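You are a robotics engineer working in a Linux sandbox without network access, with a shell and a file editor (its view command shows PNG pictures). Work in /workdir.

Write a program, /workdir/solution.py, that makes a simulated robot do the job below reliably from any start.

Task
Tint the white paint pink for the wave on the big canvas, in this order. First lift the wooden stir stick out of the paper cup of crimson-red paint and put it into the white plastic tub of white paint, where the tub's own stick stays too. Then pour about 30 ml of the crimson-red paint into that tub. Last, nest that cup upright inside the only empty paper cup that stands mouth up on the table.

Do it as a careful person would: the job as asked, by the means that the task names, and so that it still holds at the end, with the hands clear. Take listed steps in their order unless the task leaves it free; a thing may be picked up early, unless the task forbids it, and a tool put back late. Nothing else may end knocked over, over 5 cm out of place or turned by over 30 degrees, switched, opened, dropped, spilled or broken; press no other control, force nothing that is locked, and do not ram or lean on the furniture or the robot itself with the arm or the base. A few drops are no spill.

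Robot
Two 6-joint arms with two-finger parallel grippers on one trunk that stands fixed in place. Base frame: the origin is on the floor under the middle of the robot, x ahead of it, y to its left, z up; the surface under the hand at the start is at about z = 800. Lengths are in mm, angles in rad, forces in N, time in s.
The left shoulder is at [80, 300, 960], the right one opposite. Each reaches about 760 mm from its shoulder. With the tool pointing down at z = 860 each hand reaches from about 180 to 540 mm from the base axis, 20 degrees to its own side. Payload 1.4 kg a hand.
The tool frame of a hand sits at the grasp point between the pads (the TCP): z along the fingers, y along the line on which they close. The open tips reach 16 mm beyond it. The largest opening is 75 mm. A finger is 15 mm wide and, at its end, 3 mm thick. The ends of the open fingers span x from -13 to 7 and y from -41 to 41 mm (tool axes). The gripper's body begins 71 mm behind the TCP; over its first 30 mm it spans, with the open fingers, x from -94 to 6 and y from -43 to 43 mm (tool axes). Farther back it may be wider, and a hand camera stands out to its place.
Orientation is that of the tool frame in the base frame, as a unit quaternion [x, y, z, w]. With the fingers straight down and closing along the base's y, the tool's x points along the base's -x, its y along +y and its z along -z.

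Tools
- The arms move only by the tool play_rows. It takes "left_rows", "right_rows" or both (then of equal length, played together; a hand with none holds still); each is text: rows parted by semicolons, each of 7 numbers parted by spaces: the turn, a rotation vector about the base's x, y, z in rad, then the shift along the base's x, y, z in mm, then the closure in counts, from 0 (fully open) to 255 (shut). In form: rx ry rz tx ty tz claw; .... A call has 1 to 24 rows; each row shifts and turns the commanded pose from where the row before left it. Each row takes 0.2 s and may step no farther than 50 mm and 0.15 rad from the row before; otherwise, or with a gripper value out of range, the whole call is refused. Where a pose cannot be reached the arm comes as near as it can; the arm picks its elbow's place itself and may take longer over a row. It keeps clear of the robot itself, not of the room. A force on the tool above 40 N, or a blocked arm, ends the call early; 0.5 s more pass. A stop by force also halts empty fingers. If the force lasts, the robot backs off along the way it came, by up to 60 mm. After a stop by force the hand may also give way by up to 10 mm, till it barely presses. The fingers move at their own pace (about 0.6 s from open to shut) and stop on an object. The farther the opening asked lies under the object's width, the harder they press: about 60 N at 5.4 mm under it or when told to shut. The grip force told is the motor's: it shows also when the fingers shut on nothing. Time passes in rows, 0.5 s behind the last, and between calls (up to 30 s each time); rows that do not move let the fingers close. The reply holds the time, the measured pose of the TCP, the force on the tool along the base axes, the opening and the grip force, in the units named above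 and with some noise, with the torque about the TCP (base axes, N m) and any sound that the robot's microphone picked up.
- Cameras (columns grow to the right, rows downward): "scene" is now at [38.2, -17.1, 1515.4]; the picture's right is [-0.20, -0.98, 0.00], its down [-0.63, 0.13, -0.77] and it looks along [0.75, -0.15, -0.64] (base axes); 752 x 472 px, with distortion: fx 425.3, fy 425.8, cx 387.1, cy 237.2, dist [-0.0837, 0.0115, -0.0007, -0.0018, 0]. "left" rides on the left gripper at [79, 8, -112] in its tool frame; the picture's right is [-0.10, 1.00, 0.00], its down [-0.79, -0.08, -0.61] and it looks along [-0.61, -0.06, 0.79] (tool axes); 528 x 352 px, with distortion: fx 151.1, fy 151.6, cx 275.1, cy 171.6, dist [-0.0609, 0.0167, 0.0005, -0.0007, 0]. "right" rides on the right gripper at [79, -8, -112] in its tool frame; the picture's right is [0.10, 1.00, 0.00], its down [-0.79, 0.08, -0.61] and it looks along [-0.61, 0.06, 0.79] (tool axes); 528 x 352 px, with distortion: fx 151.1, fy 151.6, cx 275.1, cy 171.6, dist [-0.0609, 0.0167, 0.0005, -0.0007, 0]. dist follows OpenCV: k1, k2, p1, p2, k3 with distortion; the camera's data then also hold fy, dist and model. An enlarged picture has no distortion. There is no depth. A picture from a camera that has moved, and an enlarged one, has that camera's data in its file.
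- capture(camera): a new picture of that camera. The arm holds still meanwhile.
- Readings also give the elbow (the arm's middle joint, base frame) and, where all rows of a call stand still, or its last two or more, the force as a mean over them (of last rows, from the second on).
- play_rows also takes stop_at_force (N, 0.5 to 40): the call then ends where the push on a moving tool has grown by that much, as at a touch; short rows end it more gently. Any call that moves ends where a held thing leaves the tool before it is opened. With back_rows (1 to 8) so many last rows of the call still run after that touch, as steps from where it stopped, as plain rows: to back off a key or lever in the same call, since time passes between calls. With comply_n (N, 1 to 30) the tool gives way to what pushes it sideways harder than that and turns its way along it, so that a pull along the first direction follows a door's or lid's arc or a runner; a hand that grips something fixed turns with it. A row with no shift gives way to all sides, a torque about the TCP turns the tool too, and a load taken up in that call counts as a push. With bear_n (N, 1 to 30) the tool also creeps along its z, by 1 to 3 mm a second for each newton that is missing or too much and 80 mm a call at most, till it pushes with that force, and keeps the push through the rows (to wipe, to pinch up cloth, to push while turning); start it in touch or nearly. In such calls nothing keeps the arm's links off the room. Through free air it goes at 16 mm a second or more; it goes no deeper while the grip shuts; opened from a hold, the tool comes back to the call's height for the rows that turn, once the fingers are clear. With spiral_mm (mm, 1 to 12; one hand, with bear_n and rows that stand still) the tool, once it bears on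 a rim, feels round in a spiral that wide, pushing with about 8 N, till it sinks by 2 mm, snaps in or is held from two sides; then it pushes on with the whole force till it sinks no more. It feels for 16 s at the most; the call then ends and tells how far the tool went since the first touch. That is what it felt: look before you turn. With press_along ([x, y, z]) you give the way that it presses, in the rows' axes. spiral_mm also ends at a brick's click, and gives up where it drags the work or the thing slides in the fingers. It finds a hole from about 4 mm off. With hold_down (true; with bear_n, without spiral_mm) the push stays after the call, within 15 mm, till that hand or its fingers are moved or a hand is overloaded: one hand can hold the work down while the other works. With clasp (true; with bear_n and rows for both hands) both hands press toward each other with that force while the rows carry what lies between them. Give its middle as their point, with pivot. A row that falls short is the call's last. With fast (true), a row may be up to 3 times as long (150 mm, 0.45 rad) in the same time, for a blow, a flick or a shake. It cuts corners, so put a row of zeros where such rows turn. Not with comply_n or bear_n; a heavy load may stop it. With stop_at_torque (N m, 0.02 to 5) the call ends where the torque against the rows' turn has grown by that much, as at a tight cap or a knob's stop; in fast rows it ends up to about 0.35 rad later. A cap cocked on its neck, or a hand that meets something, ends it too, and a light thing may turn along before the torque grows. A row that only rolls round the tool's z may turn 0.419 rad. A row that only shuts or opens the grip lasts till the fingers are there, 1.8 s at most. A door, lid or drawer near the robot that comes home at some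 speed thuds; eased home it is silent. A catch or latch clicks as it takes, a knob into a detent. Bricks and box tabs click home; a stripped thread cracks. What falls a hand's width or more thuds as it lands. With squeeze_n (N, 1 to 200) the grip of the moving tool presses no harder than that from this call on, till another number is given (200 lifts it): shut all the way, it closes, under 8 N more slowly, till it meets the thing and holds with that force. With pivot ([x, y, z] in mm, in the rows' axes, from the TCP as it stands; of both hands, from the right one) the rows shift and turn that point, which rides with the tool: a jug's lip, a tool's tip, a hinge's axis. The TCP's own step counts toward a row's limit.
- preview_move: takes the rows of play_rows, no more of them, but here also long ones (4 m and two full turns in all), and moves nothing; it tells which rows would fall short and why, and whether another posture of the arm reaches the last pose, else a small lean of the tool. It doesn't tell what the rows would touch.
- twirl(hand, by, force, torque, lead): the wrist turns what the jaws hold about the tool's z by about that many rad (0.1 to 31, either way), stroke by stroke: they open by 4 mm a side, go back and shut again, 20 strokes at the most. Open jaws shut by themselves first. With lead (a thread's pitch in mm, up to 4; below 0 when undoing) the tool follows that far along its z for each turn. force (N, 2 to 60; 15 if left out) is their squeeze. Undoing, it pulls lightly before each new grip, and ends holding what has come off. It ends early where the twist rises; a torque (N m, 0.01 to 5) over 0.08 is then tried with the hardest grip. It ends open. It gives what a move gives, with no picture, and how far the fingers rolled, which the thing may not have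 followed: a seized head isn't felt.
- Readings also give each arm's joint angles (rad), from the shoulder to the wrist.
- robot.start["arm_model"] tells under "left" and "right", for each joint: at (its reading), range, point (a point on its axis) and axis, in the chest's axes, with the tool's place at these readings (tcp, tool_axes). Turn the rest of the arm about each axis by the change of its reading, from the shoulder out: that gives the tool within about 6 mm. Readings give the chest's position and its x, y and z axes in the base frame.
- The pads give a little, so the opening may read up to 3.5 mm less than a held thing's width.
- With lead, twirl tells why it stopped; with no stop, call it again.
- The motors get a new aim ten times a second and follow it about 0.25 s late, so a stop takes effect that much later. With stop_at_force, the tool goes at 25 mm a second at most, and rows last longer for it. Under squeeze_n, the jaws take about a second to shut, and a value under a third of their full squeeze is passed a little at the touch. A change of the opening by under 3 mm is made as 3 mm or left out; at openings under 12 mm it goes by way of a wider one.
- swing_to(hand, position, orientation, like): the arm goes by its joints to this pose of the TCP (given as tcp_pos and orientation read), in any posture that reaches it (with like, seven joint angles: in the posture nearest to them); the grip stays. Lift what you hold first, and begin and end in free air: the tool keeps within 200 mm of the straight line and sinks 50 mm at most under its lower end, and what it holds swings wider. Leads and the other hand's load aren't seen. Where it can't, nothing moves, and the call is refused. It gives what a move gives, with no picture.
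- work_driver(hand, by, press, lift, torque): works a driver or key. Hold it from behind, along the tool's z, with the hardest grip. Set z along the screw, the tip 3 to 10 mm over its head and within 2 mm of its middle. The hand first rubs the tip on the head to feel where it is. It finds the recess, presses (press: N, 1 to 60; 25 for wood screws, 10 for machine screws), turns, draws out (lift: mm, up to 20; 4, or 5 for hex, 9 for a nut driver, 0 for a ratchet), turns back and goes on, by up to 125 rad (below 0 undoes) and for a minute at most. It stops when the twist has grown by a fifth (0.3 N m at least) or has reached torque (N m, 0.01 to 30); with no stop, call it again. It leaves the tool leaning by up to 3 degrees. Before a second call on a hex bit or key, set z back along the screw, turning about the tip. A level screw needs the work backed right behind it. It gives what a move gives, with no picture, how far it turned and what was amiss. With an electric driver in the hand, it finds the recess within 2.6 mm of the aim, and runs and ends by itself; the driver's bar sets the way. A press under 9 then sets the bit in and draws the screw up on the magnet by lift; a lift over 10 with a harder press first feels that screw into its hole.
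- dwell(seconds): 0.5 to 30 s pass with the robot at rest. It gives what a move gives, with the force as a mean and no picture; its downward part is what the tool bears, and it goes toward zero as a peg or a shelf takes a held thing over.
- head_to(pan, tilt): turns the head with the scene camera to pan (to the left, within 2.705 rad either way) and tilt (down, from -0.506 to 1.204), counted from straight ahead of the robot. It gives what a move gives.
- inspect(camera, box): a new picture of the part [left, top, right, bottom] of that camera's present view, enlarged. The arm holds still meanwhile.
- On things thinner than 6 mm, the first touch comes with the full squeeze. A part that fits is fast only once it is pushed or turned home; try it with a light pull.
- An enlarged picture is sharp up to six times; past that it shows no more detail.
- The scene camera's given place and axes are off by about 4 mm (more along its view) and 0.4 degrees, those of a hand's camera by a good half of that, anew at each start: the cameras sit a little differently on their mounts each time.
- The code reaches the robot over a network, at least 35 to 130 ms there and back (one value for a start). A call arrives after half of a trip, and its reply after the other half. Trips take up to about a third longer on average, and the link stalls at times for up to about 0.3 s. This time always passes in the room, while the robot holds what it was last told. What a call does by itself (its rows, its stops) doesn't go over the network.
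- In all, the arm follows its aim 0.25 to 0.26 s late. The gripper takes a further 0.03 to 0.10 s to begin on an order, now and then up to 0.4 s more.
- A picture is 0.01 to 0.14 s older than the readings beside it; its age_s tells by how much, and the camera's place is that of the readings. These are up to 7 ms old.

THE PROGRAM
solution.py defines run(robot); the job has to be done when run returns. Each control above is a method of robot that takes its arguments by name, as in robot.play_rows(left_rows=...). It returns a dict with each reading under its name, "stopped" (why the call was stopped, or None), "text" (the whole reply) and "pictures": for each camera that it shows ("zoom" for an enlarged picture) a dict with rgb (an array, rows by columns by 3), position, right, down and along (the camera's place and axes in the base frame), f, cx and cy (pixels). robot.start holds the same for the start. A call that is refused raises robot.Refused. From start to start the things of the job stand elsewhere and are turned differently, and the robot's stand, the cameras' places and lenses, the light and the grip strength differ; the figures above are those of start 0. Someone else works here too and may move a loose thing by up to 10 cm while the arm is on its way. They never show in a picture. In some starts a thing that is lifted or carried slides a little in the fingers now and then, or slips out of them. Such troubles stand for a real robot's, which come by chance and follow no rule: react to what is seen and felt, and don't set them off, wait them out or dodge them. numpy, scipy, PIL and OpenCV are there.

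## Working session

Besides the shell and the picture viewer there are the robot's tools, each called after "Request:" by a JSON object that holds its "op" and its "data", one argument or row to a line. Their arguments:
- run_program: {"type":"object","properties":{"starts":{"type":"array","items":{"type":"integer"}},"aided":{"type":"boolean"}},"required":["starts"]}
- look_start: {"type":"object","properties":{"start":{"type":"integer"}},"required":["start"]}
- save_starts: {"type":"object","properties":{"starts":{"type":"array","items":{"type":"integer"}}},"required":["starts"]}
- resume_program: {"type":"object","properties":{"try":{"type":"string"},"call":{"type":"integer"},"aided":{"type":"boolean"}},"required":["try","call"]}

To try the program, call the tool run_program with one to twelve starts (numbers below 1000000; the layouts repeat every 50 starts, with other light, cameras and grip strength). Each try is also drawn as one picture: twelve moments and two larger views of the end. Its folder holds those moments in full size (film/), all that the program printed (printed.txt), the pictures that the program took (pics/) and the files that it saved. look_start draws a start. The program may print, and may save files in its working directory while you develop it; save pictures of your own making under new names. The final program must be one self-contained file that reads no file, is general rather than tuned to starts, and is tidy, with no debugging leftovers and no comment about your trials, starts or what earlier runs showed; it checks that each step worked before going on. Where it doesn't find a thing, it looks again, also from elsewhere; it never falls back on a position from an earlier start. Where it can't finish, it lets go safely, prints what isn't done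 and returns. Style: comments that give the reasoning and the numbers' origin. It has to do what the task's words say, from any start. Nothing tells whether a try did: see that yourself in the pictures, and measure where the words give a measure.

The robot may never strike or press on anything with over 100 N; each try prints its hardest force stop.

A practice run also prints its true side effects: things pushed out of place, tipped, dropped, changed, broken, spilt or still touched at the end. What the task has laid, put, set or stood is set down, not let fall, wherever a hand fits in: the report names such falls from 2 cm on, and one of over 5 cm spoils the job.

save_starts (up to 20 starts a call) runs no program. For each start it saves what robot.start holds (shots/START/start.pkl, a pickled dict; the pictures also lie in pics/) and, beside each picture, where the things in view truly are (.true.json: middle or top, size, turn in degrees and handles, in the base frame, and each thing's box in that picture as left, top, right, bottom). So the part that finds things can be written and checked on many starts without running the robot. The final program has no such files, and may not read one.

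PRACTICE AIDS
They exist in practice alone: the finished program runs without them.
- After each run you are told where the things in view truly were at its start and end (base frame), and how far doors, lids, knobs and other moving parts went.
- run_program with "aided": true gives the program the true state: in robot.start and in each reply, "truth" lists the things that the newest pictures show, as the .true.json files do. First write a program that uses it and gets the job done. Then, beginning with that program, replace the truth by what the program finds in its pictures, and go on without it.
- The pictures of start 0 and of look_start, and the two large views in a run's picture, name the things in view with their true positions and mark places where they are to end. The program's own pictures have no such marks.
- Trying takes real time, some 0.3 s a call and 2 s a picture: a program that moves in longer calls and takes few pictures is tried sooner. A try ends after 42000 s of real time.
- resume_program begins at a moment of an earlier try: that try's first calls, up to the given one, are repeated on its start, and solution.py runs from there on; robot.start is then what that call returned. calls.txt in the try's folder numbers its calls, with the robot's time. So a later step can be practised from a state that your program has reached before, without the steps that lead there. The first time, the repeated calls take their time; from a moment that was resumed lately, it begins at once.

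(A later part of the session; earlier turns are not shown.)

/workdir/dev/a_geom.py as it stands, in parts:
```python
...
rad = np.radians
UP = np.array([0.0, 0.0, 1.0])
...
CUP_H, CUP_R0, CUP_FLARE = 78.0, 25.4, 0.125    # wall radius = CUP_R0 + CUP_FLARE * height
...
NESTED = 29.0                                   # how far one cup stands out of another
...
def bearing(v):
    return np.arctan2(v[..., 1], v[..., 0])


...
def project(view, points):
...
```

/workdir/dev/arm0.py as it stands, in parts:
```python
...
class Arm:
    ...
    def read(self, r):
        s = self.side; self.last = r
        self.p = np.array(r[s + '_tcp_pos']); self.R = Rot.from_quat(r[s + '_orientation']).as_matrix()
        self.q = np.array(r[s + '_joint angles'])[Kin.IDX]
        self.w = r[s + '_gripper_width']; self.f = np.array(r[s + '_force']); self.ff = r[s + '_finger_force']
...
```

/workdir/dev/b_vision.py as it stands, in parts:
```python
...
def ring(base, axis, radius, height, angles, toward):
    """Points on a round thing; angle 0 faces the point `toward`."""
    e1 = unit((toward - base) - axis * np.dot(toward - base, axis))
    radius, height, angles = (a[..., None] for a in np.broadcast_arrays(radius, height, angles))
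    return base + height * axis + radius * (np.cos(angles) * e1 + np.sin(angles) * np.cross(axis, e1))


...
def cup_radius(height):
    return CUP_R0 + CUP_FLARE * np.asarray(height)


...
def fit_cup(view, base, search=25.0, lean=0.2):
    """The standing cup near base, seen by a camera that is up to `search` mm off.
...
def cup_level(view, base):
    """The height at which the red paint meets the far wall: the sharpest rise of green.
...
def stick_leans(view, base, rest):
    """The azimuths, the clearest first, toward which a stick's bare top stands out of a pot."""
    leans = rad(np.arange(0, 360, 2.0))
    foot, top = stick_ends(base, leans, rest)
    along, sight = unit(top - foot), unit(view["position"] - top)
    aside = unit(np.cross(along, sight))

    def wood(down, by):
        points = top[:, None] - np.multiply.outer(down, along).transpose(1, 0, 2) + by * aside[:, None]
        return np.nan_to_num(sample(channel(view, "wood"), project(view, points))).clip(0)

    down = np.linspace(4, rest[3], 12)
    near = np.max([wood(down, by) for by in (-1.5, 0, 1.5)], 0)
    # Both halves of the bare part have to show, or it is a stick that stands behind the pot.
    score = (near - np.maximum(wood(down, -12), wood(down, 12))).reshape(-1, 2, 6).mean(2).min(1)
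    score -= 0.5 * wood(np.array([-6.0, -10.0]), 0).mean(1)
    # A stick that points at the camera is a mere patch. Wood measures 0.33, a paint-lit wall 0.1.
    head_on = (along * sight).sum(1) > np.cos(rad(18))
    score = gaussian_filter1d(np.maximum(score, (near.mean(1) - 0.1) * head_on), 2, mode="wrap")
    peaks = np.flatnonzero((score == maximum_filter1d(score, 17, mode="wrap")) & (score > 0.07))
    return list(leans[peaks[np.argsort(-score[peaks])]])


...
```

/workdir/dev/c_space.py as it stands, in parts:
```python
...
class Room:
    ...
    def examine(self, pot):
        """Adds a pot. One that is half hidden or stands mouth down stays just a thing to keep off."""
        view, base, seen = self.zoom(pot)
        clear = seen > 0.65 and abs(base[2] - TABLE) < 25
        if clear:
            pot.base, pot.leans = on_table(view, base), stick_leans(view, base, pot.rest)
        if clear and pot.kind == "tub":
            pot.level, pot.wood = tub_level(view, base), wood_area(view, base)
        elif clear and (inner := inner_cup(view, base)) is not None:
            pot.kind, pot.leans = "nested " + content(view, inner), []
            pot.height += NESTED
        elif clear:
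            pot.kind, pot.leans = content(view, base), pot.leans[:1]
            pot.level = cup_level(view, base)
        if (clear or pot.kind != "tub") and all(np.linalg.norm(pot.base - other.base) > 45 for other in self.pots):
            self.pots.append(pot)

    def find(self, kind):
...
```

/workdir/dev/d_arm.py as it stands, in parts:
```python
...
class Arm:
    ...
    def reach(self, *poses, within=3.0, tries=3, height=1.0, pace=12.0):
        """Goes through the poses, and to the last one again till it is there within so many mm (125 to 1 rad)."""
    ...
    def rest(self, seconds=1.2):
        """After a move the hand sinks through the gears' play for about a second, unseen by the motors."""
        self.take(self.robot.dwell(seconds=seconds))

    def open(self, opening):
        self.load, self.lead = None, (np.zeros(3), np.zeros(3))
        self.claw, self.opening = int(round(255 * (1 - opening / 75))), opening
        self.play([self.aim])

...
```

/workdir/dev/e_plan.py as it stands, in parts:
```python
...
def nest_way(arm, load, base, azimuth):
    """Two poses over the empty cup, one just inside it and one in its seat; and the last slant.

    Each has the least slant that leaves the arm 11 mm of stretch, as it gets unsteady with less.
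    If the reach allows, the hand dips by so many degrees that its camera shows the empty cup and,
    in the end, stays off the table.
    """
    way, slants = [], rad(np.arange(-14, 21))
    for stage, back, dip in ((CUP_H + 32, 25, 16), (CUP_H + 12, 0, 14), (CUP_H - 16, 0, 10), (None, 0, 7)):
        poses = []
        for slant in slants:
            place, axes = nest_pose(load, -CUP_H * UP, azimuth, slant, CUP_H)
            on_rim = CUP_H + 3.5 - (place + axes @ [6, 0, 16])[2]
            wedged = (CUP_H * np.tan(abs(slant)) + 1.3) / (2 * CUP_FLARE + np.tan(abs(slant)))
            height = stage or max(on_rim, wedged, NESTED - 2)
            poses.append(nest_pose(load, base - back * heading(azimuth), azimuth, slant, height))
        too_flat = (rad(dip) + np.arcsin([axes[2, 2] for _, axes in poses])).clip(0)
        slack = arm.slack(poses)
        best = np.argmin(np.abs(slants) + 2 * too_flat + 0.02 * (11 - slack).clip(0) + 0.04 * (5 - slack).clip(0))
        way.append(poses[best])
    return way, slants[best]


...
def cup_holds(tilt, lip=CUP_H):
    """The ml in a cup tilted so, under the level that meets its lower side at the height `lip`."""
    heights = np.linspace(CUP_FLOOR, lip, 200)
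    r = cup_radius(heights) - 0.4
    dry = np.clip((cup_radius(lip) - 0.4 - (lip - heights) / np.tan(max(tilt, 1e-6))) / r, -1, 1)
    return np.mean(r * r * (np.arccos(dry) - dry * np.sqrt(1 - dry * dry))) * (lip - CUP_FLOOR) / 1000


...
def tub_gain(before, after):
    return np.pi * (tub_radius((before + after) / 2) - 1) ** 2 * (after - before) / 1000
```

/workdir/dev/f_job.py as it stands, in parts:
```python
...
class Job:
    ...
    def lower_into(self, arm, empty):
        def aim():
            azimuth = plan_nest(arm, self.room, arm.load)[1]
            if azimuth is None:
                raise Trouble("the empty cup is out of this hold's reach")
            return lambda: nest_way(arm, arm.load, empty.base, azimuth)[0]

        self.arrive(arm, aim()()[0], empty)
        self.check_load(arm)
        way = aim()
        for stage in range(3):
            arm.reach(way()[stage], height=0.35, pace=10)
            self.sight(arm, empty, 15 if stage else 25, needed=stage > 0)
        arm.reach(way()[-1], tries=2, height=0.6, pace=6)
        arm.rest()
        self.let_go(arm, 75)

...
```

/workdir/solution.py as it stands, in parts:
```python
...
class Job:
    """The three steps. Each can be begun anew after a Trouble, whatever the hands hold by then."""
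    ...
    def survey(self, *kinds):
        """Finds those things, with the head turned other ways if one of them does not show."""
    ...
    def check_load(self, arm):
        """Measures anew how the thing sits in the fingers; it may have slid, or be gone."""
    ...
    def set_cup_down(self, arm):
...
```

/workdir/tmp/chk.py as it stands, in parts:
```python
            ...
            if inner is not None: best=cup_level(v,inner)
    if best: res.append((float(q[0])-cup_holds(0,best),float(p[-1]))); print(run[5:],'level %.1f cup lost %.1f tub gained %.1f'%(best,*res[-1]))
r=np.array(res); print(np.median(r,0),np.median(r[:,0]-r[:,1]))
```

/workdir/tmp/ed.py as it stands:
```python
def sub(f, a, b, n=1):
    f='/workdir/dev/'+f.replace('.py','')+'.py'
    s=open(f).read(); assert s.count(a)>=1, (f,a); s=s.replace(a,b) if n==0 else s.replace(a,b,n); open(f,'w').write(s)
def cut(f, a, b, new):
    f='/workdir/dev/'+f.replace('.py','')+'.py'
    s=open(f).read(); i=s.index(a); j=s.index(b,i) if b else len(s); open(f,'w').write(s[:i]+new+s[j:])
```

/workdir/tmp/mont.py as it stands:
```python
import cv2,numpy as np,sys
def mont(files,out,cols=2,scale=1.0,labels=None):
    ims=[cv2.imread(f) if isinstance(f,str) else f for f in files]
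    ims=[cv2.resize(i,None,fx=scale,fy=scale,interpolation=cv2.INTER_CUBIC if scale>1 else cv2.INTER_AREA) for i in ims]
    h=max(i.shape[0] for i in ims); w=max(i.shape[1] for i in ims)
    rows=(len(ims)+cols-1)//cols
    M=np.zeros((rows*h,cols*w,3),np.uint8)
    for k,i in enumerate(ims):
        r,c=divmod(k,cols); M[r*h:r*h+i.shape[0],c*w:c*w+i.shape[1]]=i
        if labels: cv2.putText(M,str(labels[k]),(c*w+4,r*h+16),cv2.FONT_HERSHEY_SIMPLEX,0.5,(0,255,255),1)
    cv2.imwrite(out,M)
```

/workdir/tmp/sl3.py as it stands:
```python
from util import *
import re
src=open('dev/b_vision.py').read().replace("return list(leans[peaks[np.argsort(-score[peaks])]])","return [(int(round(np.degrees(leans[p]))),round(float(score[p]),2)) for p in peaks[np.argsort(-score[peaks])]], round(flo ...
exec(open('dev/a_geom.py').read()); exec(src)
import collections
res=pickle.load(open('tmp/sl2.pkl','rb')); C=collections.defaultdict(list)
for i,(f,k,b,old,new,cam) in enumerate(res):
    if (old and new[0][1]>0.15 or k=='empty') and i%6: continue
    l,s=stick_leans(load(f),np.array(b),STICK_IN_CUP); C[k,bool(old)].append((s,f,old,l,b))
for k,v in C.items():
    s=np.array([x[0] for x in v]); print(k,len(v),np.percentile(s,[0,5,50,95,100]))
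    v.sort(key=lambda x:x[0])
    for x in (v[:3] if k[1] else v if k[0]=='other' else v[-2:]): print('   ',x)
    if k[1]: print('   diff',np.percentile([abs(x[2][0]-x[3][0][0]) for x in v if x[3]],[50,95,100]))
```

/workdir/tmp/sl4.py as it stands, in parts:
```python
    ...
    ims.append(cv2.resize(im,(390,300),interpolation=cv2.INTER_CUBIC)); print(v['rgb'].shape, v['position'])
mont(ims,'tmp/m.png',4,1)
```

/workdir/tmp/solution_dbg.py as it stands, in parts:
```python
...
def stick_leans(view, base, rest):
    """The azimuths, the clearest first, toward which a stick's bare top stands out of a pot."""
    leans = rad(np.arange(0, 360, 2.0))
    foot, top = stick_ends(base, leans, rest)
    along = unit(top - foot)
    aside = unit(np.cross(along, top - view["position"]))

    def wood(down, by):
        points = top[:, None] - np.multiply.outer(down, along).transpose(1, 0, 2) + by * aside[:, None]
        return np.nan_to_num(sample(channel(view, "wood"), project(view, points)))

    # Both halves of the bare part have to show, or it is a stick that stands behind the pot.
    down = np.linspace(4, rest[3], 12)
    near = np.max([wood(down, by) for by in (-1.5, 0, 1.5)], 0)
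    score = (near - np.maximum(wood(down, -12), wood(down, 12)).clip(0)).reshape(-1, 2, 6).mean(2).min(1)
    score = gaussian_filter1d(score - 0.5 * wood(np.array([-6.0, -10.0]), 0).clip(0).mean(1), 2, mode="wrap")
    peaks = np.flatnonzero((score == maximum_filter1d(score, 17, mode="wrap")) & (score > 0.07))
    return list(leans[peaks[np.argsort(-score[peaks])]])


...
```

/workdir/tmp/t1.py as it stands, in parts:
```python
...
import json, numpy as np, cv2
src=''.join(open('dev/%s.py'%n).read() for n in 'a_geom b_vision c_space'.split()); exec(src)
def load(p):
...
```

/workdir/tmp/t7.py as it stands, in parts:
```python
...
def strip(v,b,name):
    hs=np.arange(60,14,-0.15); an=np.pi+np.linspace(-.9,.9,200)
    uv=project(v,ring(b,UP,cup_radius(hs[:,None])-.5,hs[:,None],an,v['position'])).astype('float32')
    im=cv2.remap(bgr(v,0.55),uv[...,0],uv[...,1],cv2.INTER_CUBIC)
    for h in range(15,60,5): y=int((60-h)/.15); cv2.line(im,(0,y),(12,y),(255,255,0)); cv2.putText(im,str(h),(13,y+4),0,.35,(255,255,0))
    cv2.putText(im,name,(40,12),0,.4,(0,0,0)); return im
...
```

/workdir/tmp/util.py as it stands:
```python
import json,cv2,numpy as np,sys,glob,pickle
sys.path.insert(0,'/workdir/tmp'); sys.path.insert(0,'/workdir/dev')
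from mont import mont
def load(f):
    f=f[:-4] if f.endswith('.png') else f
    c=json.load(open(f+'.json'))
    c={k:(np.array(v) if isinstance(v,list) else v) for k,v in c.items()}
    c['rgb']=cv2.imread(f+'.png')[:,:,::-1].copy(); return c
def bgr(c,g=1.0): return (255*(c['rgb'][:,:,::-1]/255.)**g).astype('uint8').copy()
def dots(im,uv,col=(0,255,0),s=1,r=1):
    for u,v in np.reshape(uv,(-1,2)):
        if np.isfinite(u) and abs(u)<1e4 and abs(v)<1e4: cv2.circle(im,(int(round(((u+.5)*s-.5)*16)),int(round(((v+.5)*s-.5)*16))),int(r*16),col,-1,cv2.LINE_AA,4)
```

```bash
cd /workdir/tmp; cat > e51.py <<'EOF'
from ed import *
sub('b_vision','project(view, points))).clip(0)\n\n    down = np.linspace(4, rest[3], 12)','project(view, points)))\n\n    down = np.linspace(4, rest[3], 12)')
sub('b_vision','np.maximum(wood(down, -12), wood(down, 12))).reshape','np.maximum(wood(down, -12), wood(down, 12)).clip(0)).reshape')
sub('b_vision','wood(np.array([-6.0, -10.0]), 0).mean(1)','wood(np.array([-6.0, -10.0]), 0).clip(0).mean(1)')
sub('b_vision','np.maximum(score, (near.mean(1) - 0.1) * head_on)','np.where(head_on, near.clip(0).mean(1) - 0.1, score)')
sub('c_space','''            pot.level = cup_level(view, base)
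''','''            pot.level = cup_level(view, base)
        if clear and pot.kind == "other" and not pot.leans:             # a stick would be hardest to see so
            pot.leans = [bearing(view["position"] - base)]
''')
EOF
python3 e51.py; cd ..; python3 tmp/sl3.py | cut -c1-130 | grep -v "0.1[5-9]"; grep -v "sight\|weak" runs/048_start88/log.txt | cut -c1-200 | sed -n 20,90p
```

```text
    (0.1, 'runs/037_start79/pics/300_zoom.png', [184.0], [(182, 0.1)], [779.0, -64.0, 800.0])
    (0.1, 'runs/045_start52/pics/114_zoom.png', [182.0], [(180, 0.1)], [773.0, -61.0, 803.0])
    (0.1, 'runs/045_start52/pics/212_zoom.png', [182.0], [(180, 0.1)], [773.0, -61.0, 803.0])
   diff [0. 2. 2.]
('red', False) 101 [-0.02 -0.01  0.    0.01  0.01]
    (0.01, 'runs/039_start53/pics/105_zoom.png', [], [], [633.0, -121.0, 799.0])
    (0.01, 'runs/048_start53/pics/078_zoom.png', [], [], [632.0, -121.0, 799.0])
('red', True) 22 [0.2   0.21  0.225 0.24  0.24 ]
    (0.2, 'runs/036_start36/pics/011_zoom.png', [148.0], [(150, 0.2)], [645.0, -72.0, 805.0])
    (0.21, 'runs/036_start35/pics/011_zoom.png', [148.0], [(150, 0.21)], [691.0, -72.0, 805.0])
    (0.21, 'runs/036_start39/pics/013_zoom.png', [150.0], [(150, 0.21)], [594.0, -70.0, 806.0])
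   diff [0. 2. 2.]
('empty', False) 30 [0.   0.   0.   0.01 0.01]
    (0.01, 'runs/037_start32/pics/170_zoom.png', [], [], [707.0, 92.0, 798.0])
    (0.01, 'runs/037_start79/pics/273_zoom.png', [], [], [767.0, 93.0, 799.0])
('other', False) 18 [0.   0.   0.12 0.13 0.13]
    (0.0, 'runs/036_start36/pics/174_zoom.png', [], [], [695.0, 99.0, 803.0])
    (-0.0, 'runs/048_start68/pics/103_zoom.png', [], [], [662.0, -3.0, 808.0])
    (-0.0, 'runs/048_start68/pics/297_zoom.png', [], [], [663.0, -3.0, 808.0])
    (0.1, 'runs/036_start36/pics/069_zoom.png', [], [(184, 0.1)], [730.0, -16.0, 807.0])
    (0.11, 'runs/036_start39/pics/228_zoom.png', [], [(184, 0.11)], [679.0, -13.0, 807.0])
    (0.11, 'runs/039_start56/pics/194_zoom.png', [], [(182, 0.11)], [730.0, -19.0, 800.0])
    (0.11, 'runs/045_start67/pics/200_zoom.png', [], [(184, 0.11)], [686.0, -13.0, 802.0])
    (0.12, 'runs/036_start36/pics/202_zoom.png', [], [(184, 0.12)], [730.0, -16.0, 806.0])
    (0.12, 'runs/048_start67/pics/067_zoom.png', [], [(186, 0.12)], [686.0, -13.0, 802.0])
    (0.12, 'runs/048_start67/pics/188_zoom.png', [], [(186, 0.12)], [686.0, -13.0, 802.0])
    (0.13, 'runs/036_start39/pics/066_zoom.png', [], [(186, 0.13)], [679.0, -13.0, 807.0])
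    (0.13, 'runs/039_start57/pics/064_zoom.png', [], [(184, 0.13)], [719.0, -12.0, 818.0])
    (0.13, 'runs/039_start57/pics/190_zoom.png', [], [(184, 0.13)], [719.0, -12.0, 818.0])
    (0.13, 'runs/045_start62/pics/183_zoom.png', [], [(182, 0.13)], [676.0, -18.0, 805.0])
    (0.13, 'runs/045_start67/pics/070_zoom.png', [], [(186, 0.13)], [686.0, -13.0, 802.0])
    (0.13, 'runs/045_start68/pics/065_zoom.png', [], [(186, 0.13)], [682.0, -11.0, 808.0])
    (0.13, 'runs/045_start68/pics/214_zoom.png', [], [(186, 0.13)], [682.0, -11.0, 808.0])
    (0.13, 'runs/048_start68/pics/065_zoom.png', [], [(186, 0.13)], [682.0, -11.0, 808.0])
 73 reach l [676.7  -6.9 873.9] az-11 p19 miss [-1.6 -1.7  0.1] tw [-0.  -0.  -0.1] lead [ 0.4 -1.2  0.6] slack 45
 76 reach l [693.4 -10.1 868.1] az-11 p19 miss [-0.9 -1.7  1.3] tw [-0.3 -0.1  0. ] lead [ 0.4 -1.2  0.6] slack 29
 81 shut l 60.5 [692.2 -11.5 869.9] az-11 p19
 83   load cup [68.1 -6.  33.5] [  5.6 -20. ] w 60.2
 86 reach l [655.9  14.5 900.7] az-56 p20 miss [-1.4  1.9 -0.2] tw [0.2 0.2 0.1] lead [ 3.  -1.  10.1] slack 53
 87 release cup [660.3  10.  798.8] tilt 0.2
 98 survey [('empty', [822.0, 137.0], [], 23.7, 0), ('other', [789.0, 46.0], [182.0], 26.0, 0), ('other', [917.0, 25.0], [166.0], 41.1, 0), ('red', [659.0, 12.0], [], 46.2, 0), ('other', [1023.0, -2.0
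106 reach l [628.6  56.  921.7] az-56 p19 miss [ 1.3 -0.6 -0.4] tw [-0.2  0.1  0.1] lead [ 1.2 -0.5  0.4] slack 88
109 reach l [632.8  49.8 881.1] az-56 p19 miss [-0.1 -0.8  1.2] tw [-0.2 -0.1 -0.3] lead [ 1.2 -0.5  0.4] slack 88
112 reach l [644.6  32.6 873.9] az-56 p19 miss [ 1.  -0.4  0.6] tw [ 0.  -0.4 -0.2] lead [ 1.2 -0.5  0.4] slack 73
115 reach l [654.2  18.5 868.1] az-56 p19 miss [0.2 0.2 0.8] tw [-0.3 -0.2  0. ] lead [ 1.2 -0.5  0.4] slack 61
120 shut l 58.4 [655.8  17.1 869.6] az-56 p19
122   load cup [75.1  3.9 30.6] [ -3.9 -17.9] w 58.1
125 reach l [618.6  16.6 906.5] az-72 p19 miss [-2.3 -0.6 -0.2] tw [-0.1  0.6 -0.3] lead [ 1.7 -1.8  6.5] slack 50
126 release cup [618.    8.4 801.6] tilt 0.6
137 survey [('empty', [822.0, 137.0], [], 23.7, 0), ('other', [789.0, 46.0], [182.0], 25.5, 0), ('other', [917.0, 25.0], [166.0], 41.1, 0), ('red', [616.0, 9.0], [], 46.3, 0), ('other', [1023.0, -2.0]
144 reach l [597.8  58.6 921.7] az-70 p19 miss [0.4 1.4 0.2] tw [-0.4  0.1 -0.1] lead [ 0.2 -0.1  0.1] slack 88
147 reach l [600.5  51.5 881.1] az-70 p19 miss [-1.6  0.8  0.5] tw [-0.4  0.6 -0.4] lead [ 0.2 -0.1  0.1] slack 89
150 reach l [607.7  32.  873.9] az-70 p19 miss [-1.   0.8  1.7] tw [-0.2 -0.  -0.3] lead [ 0.2 -0.1  0.1] slack 80
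153 reach l [613.6  16.  868.1] az-70 p19 miss [0.7 0.8 1.9] tw [-0.2 -0.2 -0.2] lead [ 0.2 -0.1  0.1] slack 70
158 shut l 59.1 [615.3  15.1 870.3] az-69 p19
160   load cup [64.8 -0.  27.7] [  0.3 -17.9] w 59.1
164   load cup [64.8  0.2 28.2] [  0.1 -17.4] w 59.1
165 reach l [ 499.   -78.5 1015.5] az-53 p20 miss [0.5 1.2 0.6] tw [ 0.2 -0.   0.3] lead [ 2.3 -2.8 11.3] slack 114
168 reach l [499.  -78.5 997.5] az-53 p20 miss [0.2 1.  0.2] tw [0.3 0.3 0.3] lead [ 2.3 -2.8 11.3] slack 120
171   load cup [65.1 -0.2 27.3] [ -0.2 -17. ] w 59.1
201 meter: paint 103 poured 0 tilt 59.5 (nom 59.6) true None 0 0 0 1 0 2 7 8 10 11 20 21 23 28 31
207 poured 28.3
207 survey [('empty', [822.0, 137.0], [], 23.7, 0), ('other', [789.0, 46.0], [182.0], 25.5, 0), ('other', [917.0, 25.0], [166.0], 41.1, 0), ('other', [1023.0, -2.0], [154.0], 47.1, 0), ('tub', [515.0,
207 survey [('empty', [822.0, 137.0], [], 23.7, 0), ('other', [789.0, 46.0], [182.0], 25.5, 0), ('other', [917.0, 25.0], [166.0], 41.1, 0), ('other', [1023.0, -2.0], [154.0], 47.1, 0), ('tub', [515.0,
208   load cup [66.  -1.3 26.4] [  1.1 -14.8] w 59.1
213   load cup [66.4 -1.3 26.2] [  1.3 -14.8] w 59.1
215 reach l [784.4 145.  980.2] az-12 p11 miss [ 0.2  0.8 -1.6] tw [-0.4 -0.4  0.1] lead [ 1.9 -0.9  9.7] slack 11
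218 reach l [800.6 141.6 958. ] az-12 p4 miss [ 0.8  0.9 -3.5] tw [-0.2  0.5 -0. ] lead [ 1.9 -0.9  9.7] slack 10
221 reach l [803.1 141.  930.4] az-12 p5 miss [0.7 0.8 5.5] tw [-0.4 -0.7  0.1] lead [ 1.9 -0.9  9.7] slack 8
225 reach l [806.4 140.3 902.2] az-12 p6 miss [ 0.1  0.5 12.2] tw [-0.4 -1.4 -0. ] lead [ 1.  -2.5 -2.4] slack 7
226 release cup [827.1 136.5 845.9] tilt 10.4
237 survey [('nested red', [824.0, 137.0], [], None, 0), ('other', [789.0, 46.0], [182.0], 25.6, 0), ('other', [917.0, 25.0], [166.0], 41.1, 0), ('other', [1023.0, -2.0], [154.0], 47.1, 0), ('tub', [5
```

```bash
cd /workdir/tmp; cat > e52.py <<'EOF'
from ed import *
sub('b_vision','np.where(head_on, near.clip(0).mean(1) - 0.1, score)','np.maximum(score, (near.clip(0).mean(1) - 0.1) * head_on)')
sub('b_vision','np.cos(rad(18))','np.cos(rad(16))')
EOF
python3 e52.py; cd ..; python3 tmp/sl3.py | cut -c1-130 | grep -v "(0.1[5-9]"; grep -v "weak" runs/048_start83/log.txt | cut -c1-200 | sed -n '/^ *5[0-9] survey/,$p' | grep -v "survey"; cat runs/048_start83/printed.txt
```

```text
('other', True) 159 [0.11 0.13 0.21 0.27 0.28]
    (0.11, 'runs/036_start34/pics/188_zoom.png', [182.0], [(182, 0.11)], [726.0, 33.0, 813.0])
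    (0.11, 'runs/036_start36/pics/010_zoom.png', [186.0], [(186, 0.11)], [730.0, -16.0, 807.0])
    (0.11, 'runs/038_start104/pics/189_zoom.png', [184.0], [(186, 0.11)], [718.0, -11.0, 815.0])
   diff [0. 2. 2.]
('red', False) 101 [0.   0.   0.   0.01 0.01]
    (0.01, 'runs/039_start53/pics/105_zoom.png', [], [], [633.0, -121.0, 799.0])
    (0.01, 'runs/048_start53/pics/078_zoom.png', [], [], [632.0, -121.0, 799.0])
('red', True) 22 [0.2  0.21 0.24 0.26 0.28]
    (0.2, 'runs/036_start36/pics/011_zoom.png', [148.0], [(150, 0.2)], [645.0, -72.0, 805.0])
    (0.21, 'runs/036_start35/pics/011_zoom.png', [148.0], [(150, 0.21)], [691.0, -72.0, 805.0])
    (0.21, 'runs/037_start71/pics/018_zoom.png', [146.0], [(148, 0.21)], [692.0, -75.0, 801.0])
   diff [0. 2. 2.]
('empty', False) 30 [0.   0.   0.   0.01 0.01]
    (0.01, 'runs/037_start32/pics/170_zoom.png', [], [], [707.0, 92.0, 798.0])
    (0.01, 'runs/037_start79/pics/273_zoom.png', [], [], [767.0, 93.0, 799.0])
('other', False) 18 [0.     0.     0.13   0.1415 0.15  ]
    (0.0, 'runs/036_start36/pics/174_zoom.png', [], [], [695.0, 99.0, 803.0])
    (0.0, 'runs/048_start68/pics/103_zoom.png', [], [], [662.0, -3.0, 808.0])
    (0.0, 'runs/048_start68/pics/297_zoom.png', [], [], [663.0, -3.0, 808.0])
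    (0.1, 'runs/036_start36/pics/069_zoom.png', [], [(184, 0.1)], [730.0, -16.0, 807.0])
    (0.11, 'runs/036_start39/pics/228_zoom.png', [], [(184, 0.11)], [679.0, -13.0, 807.0])
    (0.11, 'runs/039_start56/pics/194_zoom.png', [], [(184, 0.11)], [730.0, -19.0, 800.0])
    (0.11, 'runs/045_start67/pics/200_zoom.png', [], [(184, 0.11)], [686.0, -13.0, 802.0])
    (0.12, 'runs/036_start36/pics/202_zoom.png', [], [(184, 0.12)], [730.0, -16.0, 806.0])
    (0.13, 'runs/036_start39/pics/066_zoom.png', [], [(186, 0.13)], [679.0, -13.0, 807.0])
    (0.13, 'runs/039_start57/pics/064_zoom.png', [], [(184, 0.13)], [719.0, -12.0, 818.0])
    (0.13, 'runs/039_start57/pics/190_zoom.png', [], [(184, 0.13)], [719.0, -12.0, 818.0])
    (0.13, 'runs/045_start67/pics/070_zoom.png', [], [(186, 0.13)], [686.0, -13.0, 802.0])
    (0.13, 'runs/048_start68/pics/065_zoom.png', [], [(186, 0.13)], [682.0, -11.0, 808.0])
    (0.14, 'runs/045_start62/pics/183_zoom.png', [], [(182, 0.14)], [676.0, -18.0, 805.0])
    (0.14, 'runs/045_start68/pics/214_zoom.png', [], [(186, 0.14)], [682.0, -11.0, 808.0])
    (0.14, 'runs/048_start67/pics/067_zoom.png', [], [(186, 0.14)], [686.0, -13.0, 802.0])
    (0.14, 'runs/048_start67/pics/188_zoom.png', [], [(186, 0.14)], [686.0, -13.0, 802.0])
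 62   sight [10.  17.2  3.4] ax [-0.5 -2.1] off [-8.2 -9.9 -3. ] twist [-2.1  0.5  0. ] tcp-base [-147.6   28.   197.2]
 64 reach r [681.7 -71.9 921.7] az-15 p19 miss [-1.2  0.2 -1.3] tw [-0.2 -0.1  0. ] lead [0.1 0.5 1.2] slack 34
 66   sight [ 1.  -1.7  0.7] ax [ 0.2 -0.2] off [-9.6 -7.7 -3.9] twist [-2.3  0.3 -0. ] tcp-base [-54.1  16.2 119. ]
 68 reach r [689.  -73.9 881.1] az-15 p19 miss [-0.4  0.1 -1.3] tw [-0.2  0.1  0.2] lead [ 0.5  0.5 -0.8] slack 33
 70   sight [-0.3  0.8  0.1] ax [ 0.1 -0.1] off [-9.4 -8.4 -4.1] twist [-2.4  0.2 -0. ] tcp-base [-44.3  11.5  79.6]
 71 reach r [709.1 -79.4 873.9] az-15 p19 miss [-0.1  0.7 -1. ] tw [ 0.1 -0.1  0.2] lead [ 0.5  0.5 -0.8] slack 19
 73   sight [ 0.2  0.3 -0. ] ax [-0.5  0.1] off [-9.1 -8.8 -3.9] twist [-2.3  0.7  0. ] tcp-base [-23.8   6.8  73.2]
 74 reach r [725.5 -83.9 868.1] az-15 p19 miss [-0.1  1.3 -0.5] tw [ 0.2 -0.   0.3] lead [ 0.5  0.5 -0.8] slack 8
 76   sight [-0.4 -0.2 -0.3] ax [ 0.5 -0.2] off [-9.2 -8.3 -3.7] twist [-2.5  0.2 -0. ] tcp-base [-7.8  3.8 67.8]
 79 shut r 58.9 [727.4 -82.1 868.1] az-15 p18
 82   load cup [62.3 -0.1 28.1] [ -0.5 -18.3] w 58.9
 86   load cup [64.9 -5.8 25. ] [  4.2 -14.3] w 58.9
 87 reach r [ 546.4 -158.9 1011. ] az4 p17 miss [1.2 0.1 0.5] tw [ 0.5 -0.   0.2] lead [1.8 0.1 8.3] slack 185
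 89   sight [-0.1  2.3 -3.9] ax [-0.5 -0.3] off [-7.3 -9.6  0.3] twist [-2.8  0.7  0. ] tcp-base [ -3.2 -15.2 215.5]
 90 reach r [ 546.4 -158.9  993. ] az4 p17 miss [-0.7 -1.3 -1.9] tw [-0.2  0.3  0.4] lead [1.8 0.1 8.3] slack 198
 92   sight [-2.  -0.9  1.6] ax [1.7 0.1] off [-10.9  -9.1  -1.6] twist [-2.7 -1.  -0. ] tcp-base [-10.8 -15.2 188.8]
 93   load cup [66.1 -6.9 19.4] [  5.5 -10.1] w 58.9
131 meter: paint 82 poured 0 tilt 67.0 (nom 65.7) true None 0 1 1 1 0 1 8 8 12 13 16 19 23 26 28 28 29 29 31
145 poured 26.1
146   load cup [69.1 -9.1  8.3] [ 6.6 -2. ] w 58.6
150 reach r [607.9  76.3 901. ] az5 p19 miss [ 0.4 -1.4 -0.8] tw [-0.3 -0.1 -0.1] lead [0.9 0.5 6.4] slack 45
151 release cup [595.5  72.7 807.8] tilt 16.3
166   sight [ 1.  10.7 -2.6] ax [ 0.5 -2.2] off [ -5.9  -4.6 -13.7] twist [-0.7  3.1 -0. ] tcp-base [-78.5  20.  189.4]
168 reach l [556.3  81.2 920.5] az-14 p24 miss [-2.4 -0.5  0.5] tw [-0.1  0.2 -0. ] lead [-0.9 -0.2  0.5] slack 181
170   sight [ 0.5  2.9 -1. ] ax [ 1.1 -0.2] off [ -8.7  -7.  -13.7] twist [-0.9  2.  -0. ] tcp-base [-50.8   8.4 120.8]
171 reach l [563.4  79.4 879.3] az-14 p24 miss [-0.   1.7 -0.3] tw [ 0.1  0.  -0.1] lead [-0.9 -0.2  0.5] slack 179
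173   sight [-0.9  0.8 -0. ] ax [-0.5  0.1] off [ -7.1  -7.9 -13.3] twist [-0.8  2.4 -0. ] tcp-base [-36.7  10.5  79.5]
174 reach l [582.9  74.5 870.3] az-14 p24 miss [-0.1  0.5  1.6] tw [-0.1 -0.2  0.1] lead [-0.9 -0.2  0.5] slack 164
176   sight [ 0.1  0.4 -0.1] ax [ 0.3 -0.2] off [ -7.6  -8.  -13.4] twist [-1.1  2.1 -0. ] tcp-base [-19.3   5.2  72. ]
177 reach l [598.9  70.5 863. ] az-14 p24 miss [-1.5  1.3  0.6] tw [ 0.1  0.  -0.1] lead [-0.9 -0.2  0.5] slack 149
179   sight [-0.2  0.  -0.3] ax [-0.7  0.2] off [ -6.6  -8.2 -13. ] twist [-0.9  2.8 -0. ] tcp-base [-3.4  1.8 64.2]
182 shut l 57.0 [598.9  71.9 864. ] az-14 p25
184   load cup [55.9  2.8 29.5] [ -2.7 -26.7] w 57.0
189   sight [ 3.3 -0.9  2.4] ax [-0.8  0.1] off [ -7.1  -7.5 -13.8] twist [-0.9  3.6  0. ] tcp-base [-107.7   41.3  198.2]
190   load cup [54.3  3.9 31.7] [ -3.3 -28.6] w 57.0
191 reach l [701.5  61.  973. ] az-20 p29 miss [-0.1  2.2 -1.5] tw [-0.1  0.4 -0.1] lead [ 0.9 -1.1  5.7] slack 16
193   sight [ 1.2 -0.1  1.4] ax [-0.4  0.5] off [ -7.1  -8.9 -14.9] twist [-0.4  4.   0. ] tcp-base [-25.3   9.9 170.4]
194 reach l [721.8  53.4 952.8] az-20 p26 miss [-0.9  1.5 -1. ] tw [-0.1  0.4  0.2] lead [ 0.9 -1.1  5.7] slack 14
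196   sight [0.9 1.3 1.7] ax [-0.6 -0.1] off [ -6.5  -9.8 -16.5] twist [-0.5  4.6  0. ] tcp-base [ -5.2   2.  150.5]
197 reach l [724.   52.6 924.9] az-20 p28 miss [-0.1  1.1  1.2] tw [-0.1 -0.1  0.3] lead [ 0.9 -1.1  5.7] slack 15
199   sight [ 0.8 -0.1 -0.1] ax [ 0.4 -0.3] off [ -8.1  -9.  -16.5] twist [-0.8  4.3  0. ] tcp-base [ -2.7   2.9 126.4]
201 reach l [724.9  52.2 894.4] az-20 p29 miss [-2.  -0.4 -6. ] tw [ 0.4  0.5 -0.1] lead [ 1.2 -2.1  6.1] slack 14
202 release cup [722.1  52.1 823.4] tilt 1.2
Done: about 26 ml poured.
shut l 14.6 [689.7 -55.9 906.6] az-34 p21
release stick [ 543.9 -171.3  805.3] tilt 19.9
shut r 58.9 [727.4 -82.1 868.1] az-15 p18
meter: paint 82 poured 0 tilt 67.0 (nom 65.7) true None 0 1 1 1 0 1 8 8 12 13 16 19 23 26 28 28 29 29 31
poured 26.1
release cup [595.5  72.7 807.8] tilt 16.3
shut l 57.0 [598.9  71.9 864. ] az-14 p25
release cup [722.1  52.1 823.4] tilt 1.2
```

```bash
cd /workdir; ls runs/048_start83; for d in runs/04[58]* runs/039* runs/038*; do echo -n "$d: "; grep "reach\|release cup" $d/log.txt | tail -2 | sed 's/tw .* lead/lead/' | cut -c5-130 | tr '\n' ' '; echo; done
```

```text
calls.txt
film
film.png
joints.txt
log.txt
pics
printed.txt
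solution.py
runs/045_start52: reach l [711.9  93.2 895.3] az-28 p33 miss [-0.1  0.8 -0.8] lead [1.9 2.7 7.6] slack 10 release cup [713.6  93.1 829.8] tilt 2.5 
runs/045_start53: reach l [567.4 -99.  889.4] az-63 p26 miss [-1.7  1.3  0. ] lead [ -0.4  -2.1 -11.2] slack 64 release cup [ 566.8 -100.4  796. ] tilt 0.4 
runs/045_start54: reach l [733.4 101.5 893.7] az-6 p25 miss [-1.6  2.  -2. ] lead [ 1.8 -0.5  8.8] slack 23 release cup [732.  103.3 828.7] tilt 0.5 
runs/045_start62: reach l [725.2 103.6 893.4] az-6 p24 miss [ 1.3 -1.4  0.4] lead [ 4. -1. 10.] slack 45 release cup [728.4 102.5 830.1] tilt 0.4 
runs/045_start63: reach l [732.9  87.9 897.1] az-8 p22 miss [ 0.3 -1.6  2.3] lead [ 2.7 -2.8  9. ] slack 36 release cup [732.5  86.4 829.3] tilt 0.2 
runs/045_start64: reach l [725.5  82.5 894. ] az-18 p27 miss [-1.2  1.3 -1.4] lead [2.2 0.  6.2] slack 26 release cup [725.   83.3 828.9] tilt 0.2 
runs/045_start66: reach l [643.6 102.6 894.5] az-9 p29 miss [-0.5 -0.1  0.3] lead [ 4.4 -0.3  8.3] slack 95 release cup [646.5 102.1 827.9] tilt 0.2 
runs/045_start67: reach l [659.  115.  894.4] az3 p28 miss [0.2 0.2 2.5] lead [ 2.4 -0.5  5.8] slack 88 release cup [661.9 115.3 832.1] tilt 0.9 
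runs/045_start68: reach l [681.9 100.2 894.2] az-8 p28 miss [-1.8 -0.8 -0.6] lead [ 2.  -1.9  8.1] slack 85 release cup [682.9  98.7 829.8] tilt 0.2 
runs/045_start70: reach l [776.1 112.  893.6] az-5 p25 miss [-1.8  1.9  0.4] lead [ 0.2 -0.8  6.6] slack 6 release cup [778.2 113.  830.8] tilt 0.9 
runs/048_start137: reach l [780.  143.  894.2] az-12 p14 miss [-0.8 -0.2  2.6] lead [1.1 0.4 7.3] slack 12 release cup [790.3 140.1 829.6] tilt 5.0 
runs/048_start52: reach l [711.1  93.1 894.4] az-8 p29 miss [-1.6 -0.4  1.7] lead [ 1.5 -1.3  8.4] slack 24 release cup [710.5  92.1 832.5] tilt 0.2 
runs/048_start53: reach l [735.   82.5 894.3] az-28 p28 miss [-0.6 -0.6  4.2] lead [ 1.3 -1.5 10.2] slack 16 release cup [745.8  75.8 834.5] tilt 2.1 
runs/048_start67: reach l [660.4 116.1 894.3] az3 p28 miss [-0.3  0.5 -1.5] lead [ 3.1 -2.6  8. ] slack 86 release cup [660.2 116.2 828.1] tilt 0.4 
runs/048_start68: reach l [683.1  99.  894. ] az-18 p27 miss [-0.3 -0.6  1. ] lead [ 3.9 -0.6 10.7] slack 88 release cup [684.6  98.8 831.1] tilt 0.4 
runs/048_start69: reach l [679.  130.8 899.3] az5 p28 miss [0.1 0.4 0. ] lead [2.6 1.3 7.1] slack 67 release cup [684.9 132.2 826.9] tilt 0.2 
runs/048_start83: reach l [724.9  52.2 894.4] az-20 p29 miss [-2.  -0.4 -6. ] lead [ 1.2 -2.1  6.1] slack 14 release cup [722.1  52.1 823.4] tilt 1.2 
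runs/048_start88: reach l [806.4 140.3 902.2] az-12 p6 miss [ 0.1  0.5 12.2] lead [ 1.  -2.5 -2.4] slack 7 release cup [827.1 136.5 845.9] tilt 10.4 
runs/039_start160: release cup [804.3 112.2 829.5] tilt 2.8 reach l [ 320.  430. 1040.] az10 p45 miss [ 1.2 -0.7 -0.1] lead [0. 0. 0.] slack 154 
runs/039_start170: release cup [778.7 104.8 829.7] tilt 0.4 reach l [ 320.  430. 1040.] az10 p45 miss [ 0.6  1.2 -0.7] lead [0. 0. 0.] slack 151 
runs/039_start187: release cup [814.2 129.7 829.4] tilt 7.6 reach l [ 320.  430. 1040.] az10 p45 miss [0.  1.1 0.1] lead [0. 0. 0.] slack 152 
runs/039_start188: release cup [818.1 122.3 842.8] tilt 13.4 reach l [ 320.  430. 1040.] az10 p45 miss [-1.6 -0.4  1.3] lead [ 1.3  0.3 -1.1] slack 156 
runs/039_start51: release cup [760.7 133.6 830. ] tilt 0.6 reach l [ 320.  430. 1040.] az10 p45 miss [ 1.5  0.6 -1.5] lead [-1.2 -0.5  1.2] slack 148 
runs/039_start53: reach l [714.2  93.2 973.6] az-28 p28 miss [0.7 0.9 6.4] lead [ 1.9 -0.6 10.7] slack 12 reach l [ 320.  430. 1040.] az10 p28 miss [ -0.   -3.3 -16.9] lead [ 8.5  0.4 20. ] slack 149 
runs/039_start55: release cup [689.9 110.8 832.8] tilt 0.4 reach l [ 320.  430. 1040.] az10 p45 miss [ 1.   0.7 -0.1] lead [0. 0. 0.] slack 145 
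runs/039_start56: release cup [668.3 126.7 830.8] tilt 0.1 reach l [ 320.  430. 1040.] az10 p45 miss [-0.8 -0.9  0.4] lead [0. 0. 0.] slack 157 
runs/039_start57: release cup [728.7 131.6 831.2] tilt 0.3 reach l [ 320.  430. 1040.] az10 p45 miss [ 0.8 -0.9  2.3] lead [-0.7  0.7 -1.8] slack 156 
runs/039_start58: release cup [683.6 123.8 830.8] tilt 0.5 reach l [ 320.  430. 1040.] az10 p45 miss [ 0.3 -0.1 -0.6] lead [0. 0. 0.] slack 159 
runs/039_start59: release cup [621.8 148.5 827. ] tilt 0.3 reach r [ 320. -430. 1040.] az-10 p45 miss [-0.3  0.3 -0.2] lead [0. 0. 0.] slack 145 
runs/039_start61: release cup [713.8  74.3 828.9] tilt 0.5 reach r [ 320. -430. 1040.] az-10 p45 miss [ 1.1  0.3 -0.9] lead [0. 0. 0.] slack 155 
runs/038_start104: release cup [733.9 107.1 827.8] tilt 0.3 reach l [ 320.  430. 1040.] az10 p45 miss [ 0.4 -0.6 -0.4] lead [0. 0. 0.] slack 155 
runs/038_start110: release cup [813.2 113.  826.5] tilt 5.8 reach l [ 320.  430. 1040.] az10 p45 miss [-1.4 -2.   0.6] lead [ 1.1  1.6 -0.5] slack 152 
runs/038_start120: release cup [764.4 113.7 829.2] tilt 3.2 reach l [ 320.  430. 1040.] az10 p45 miss [-0.2 -0.6  2.5] lead [ 0.2  0.4 -2. ] slack 153 
runs/038_start137: release cup [790.3 136.9 834.4] tilt 7.9 reach l [ 320.  430. 1040.] az10 p45 miss [0.5 1.3 1.2] lead [-0.4 -1.  -1. ] slack 162 
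runs/038_start138: release cup [819.2 119.2 829.6] tilt 11.4 reach l [ 320.  430. 1040.] az10 p45 miss [-0.   0.3 -1.7] lead [ 0.  -0.2  1.4] slack 160 
runs/038_start70: release cup [782.8 111.4 836.7] tilt 1.6 reach l [ 320.  430. 1040.] az10 p45 miss [0.2 0.2 2.1] lead [-0.1 -0.1 -1.7] slack 142 
```

```bash
cd /workdir/tmp; cat > e53.py <<'EOF'
from ed import *
sub('e_plan','on_rim = CUP_H + 3.5 -','on_rim = CUP_H + 5 -')
sub('e_plan','max(on_rim, wedged, NESTED - 2)','max(on_rim, wedged, NESTED)')
sub('f_job','arm.reach(way()[-1], tries=2, height=0.6, pace=6)','arm.reach(way()[-1], within=4.5, tries=2, height=0.6, pace=6)')
EOF
python3 e53.py; cd ..; cat > tmp/lv.py <<'EOF'
import glob,re,numpy as np
for f in ('a_geom','b_vision','c_space','d_arm','e_plan'): exec(open('dev/%s.py'%f).read())
for d in sorted(glob.glob('runs/0[34]*/log.txt')):
    S=[];M=[]
    for l in open(d):
        if ' survey [' in l:
            try: s=eval(l[l.index('['):])
            except: continue
            r=[p[3] for p in s if p[0]=='red']; t=[p[3] for p in s if p[0]=='tub']
            if r and t and (not S or S[-1][:2]!=(r[0],t[0])): S.append((r[0],t[0],len(M)))
        if 'meter' in l: M.append(l[l.index('meter'):].strip())
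    a=[s for s in S if s[2]==0]; b=[s for s in S if s[2]>0]
    if a and b: print(d[5:-8],a[-1],b[-1],'cup lost %.1f tub gained %.1f'%(cup_holds(0,a[-1][0])-cup_holds(0,b[-1][0]),tub_gain(a[-1][1],b[-1][1])),M[0][:50])
EOF
python3 tmp/lv.py; grep -h "meter\|poured" runs/04[58]*/printed.txt | grep -v Done | cut -c1-170
```

```text
048_start83 (38.6, 63.5, 0) (45.7, 66.9, 1) cup lost -20.3 tub gained 26.1 meter: paint 82 poured 0 tilt 67.0 (nom 65.7) true
meter: paint 102 poured 0 tilt 61.1 (nom 59.9) true None 0 -1 0 -2 -1 0 -1 4 5 9 11 15 15 22 23 25 28 29 30 32
poured 29.2
meter: paint 84 poured 0 tilt 65.2 (nom 65.0) true None 0 0 1 1 2 3 5 7 11 15 18 20 22 22 26 28 29 32
poured 29.9
meter: paint 96 poured 0 tilt 61.7 (nom 61.5) true None 0 2 1 2 3 3 5 10 13 17 19 20 21 23 26 29 33
poured 28.4
meter: paint 95 poured 0 tilt 62.0 (nom 61.8) true None 0 1 2 2 2 4 6 10 13 16 19 20 22 22 26 31
poured 26.8
meter: paint 101 poured 0 tilt 59.0 (nom 60.3) true None 0 0 0 1 2 3 5 7 11 15 18 21 22 24 26 27 29 31
poured 28.4
meter: paint 90 poured 0 tilt 64.7 (nom 63.3) true None 0 1 0 1 -1 2 2 5 7 9 15 17 22 22 23 25 26 29 30 31 32
poured 31.5
meter: paint 99 poured 0 tilt 62.1 (nom 60.8) true None 0 0 0 0 2 2 2 6 6 11 14 18 21 24 25 26 28 26 30 32
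poured 31.5
meter: paint 104 poured 0 tilt 65.4 (nom 59.5) true None 0 -7 -7 -6 -5 -7 -6 1 -2 0 6 9 14 15 16 20 25 26 29 29 29 29 30 32
poured 42.3
meter: paint 108 poured 0 tilt 58.0 (nom 58.4) true None 0 -1 1 1 8 3 6 8 11 18 23 24 27 28 28 28 32
meter: paint 108 poured 24 tilt 58.0 (nom 58.4) true None 0 -1 -1 0 2 6
poured 34.6
meter: paint 82 poured 0 tilt 67.1 (nom 65.7) true None 0 0 2 3 2 2 3 6 8 8 15 20 22 24 26 26 27 28 29 31 32
poured 28.4
meter: paint 93 poured 0 tilt 62.7 (nom 62.5) true None 0 0 0 2 5 7 9 13 16 21 22 23 25 25 28 32
poured 30.7
meter: paint 102 poured 0 tilt 61.1 (nom 59.9) true None 0 -1 2 2 1 2 3 5 6 11 15 17 20 19 20 22 25 28 28 28 29
poured 29.2
meter: paint 84 poured 0 tilt 64.0 (nom 65.0) true None 0 0 1 2 5 8 12 15 19 22 25 25 25 26 29 31 33 36
poured 33.0
meter: paint 104 poured 0 tilt 61.8 (nom 59.5) true None 0 0 -1 -1 0 -1 -1 2 3 6 8 15 17 16 18 17 21 24
poured 28.4
meter: paint 108 poured 0 tilt 60.3 (nom 58.3) true None 0 0 0 1 1 1 1 2 5 4 6 8 11 15 15 17 19 23
meter: paint 108 poured 20 tilt 60.5 (nom 58.3) true None 0 -1 0 0 0 -3 -4 -3 -2 -1 3
meter: paint 108 poured 25 tilt 59.6 (nom 58.3) true None 0 0 -1 -2 -1 -2 0
poured 26.1
meter: paint 105 poured 0 tilt 60.2 (nom 59.2) true None 0 0 -1 -3 -1 0 3 5 9 13 15 18 21 22 23 26 25 26 30
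poured 28.4
meter: paint 82 poured 0 tilt 67.0 (nom 65.7) true None 0 1 1 1 0 1 8 8 12 13 16 19 23 26 28 28 29 29 31
poured 26.1
meter: paint 103 poured 0 tilt 59.5 (nom 59.6) true None 0 0 0 1 0 2 7 8 10 11 20 21 23 28 31
poured 28.3
```

```bash
cd /workdir; cat > tmp/lv2.py <<'EOF'
from util import *
for f in ('a_geom','b_vision','c_space','d_arm','e_plan'): exec(open('dev/%s.py'%f).read())
res=pickle.load(open('tmp/sl2.pkl','rb'))
ims=[]
sel=[r for r in res if 'runs/048_start83' in r[0] and r[1]=='red']
for f,k,b,*_ in sel:
    v=load(f); base,_,seen=fit_cup(v,np.array(b),lean=1e-4)
    h=np.arange(75,10,-0.15)[:,None]; a=np.pi+np.linspace(-1.4,1.4,380)
    pts=ring(base,UP,cup_radius(h)-0.5,h,a,v['position']); uv=project(v,pts).astype(np.float32)
    im=cv2.remap(bgr(v,0.7),uv[...,0],uv[...,1],cv2.INTER_CUBIC)
    for t in range(15,75,5):
        y=int((75-t)/0.15); cv2.line(im,(0,y),(12,y),(0,255,0),1); cv2.putText(im,str(t),(14,y+4),0,0.4,(0,255,0))
    print(f,base,cup_level(v,base)); ims.append(im)
mont(ims,'tmp/m.png',4,1)
EOF
python3 tmp/lv2.py
```

```text
runs/048_start83/pics/011_zoom.png [736.19791191 -83.36633672 798.06191254] 39.10000000000027
runs/048_start83/pics/018_zoom.png [736.94453414 -83.42672752 797.47773806] 39.10000000000027
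runs/048_start83/pics/066_zoom.png [736.1012444  -86.40926898 797.28559563] 38.600000000000264
runs/048_start83/pics/187_zoom.png [603.77363903  70.02335927 797.6809863 ] 45.700000000000365
```

View /workdir/tmp/m.png

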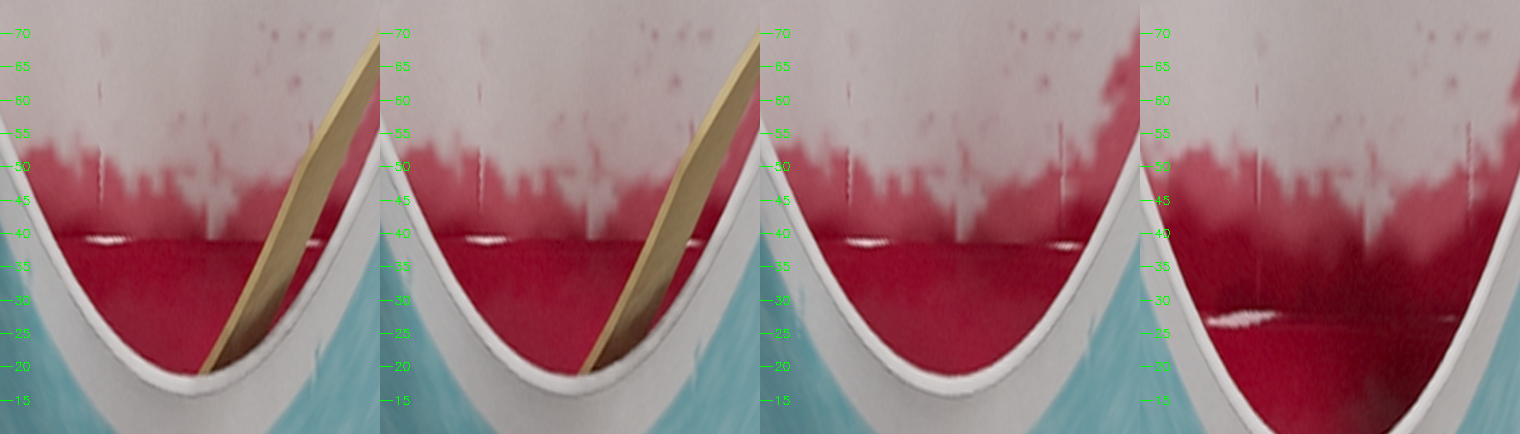

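```bash
cd /workdir; cat > dev/z_cal.py <<'EOF'

_nest = Job.nest
def _nest2(s):
    if s.holder and not _T.get('cal'):
        _T['cal'] = 1
        s.check_load(s.holder); s.set_cup_down(s.holder); s.survey('red'); s.fresh = False; s.survey('red')
    _nest(s)
Job.nest = _nest2
EOF
cat mk.sh; cat dev/z_dbg.py dev/z_cal.py > dev/z_tmp.py; sh mk.sh dev/z_tmp.py; python3 -c "import ast;ast.parse(open('solution.py').read())"
```

```text
cd /workdir; cat dev/a_geom.py dev/b_vision.py dev/c_space.py dev/d_arm.py dev/e_plan.py dev/f_job.py $1 > solution.py; python3 -c "import ast;ast.parse(open('solution.py').read())"; wc -l solution.py
1683 solution.py
```

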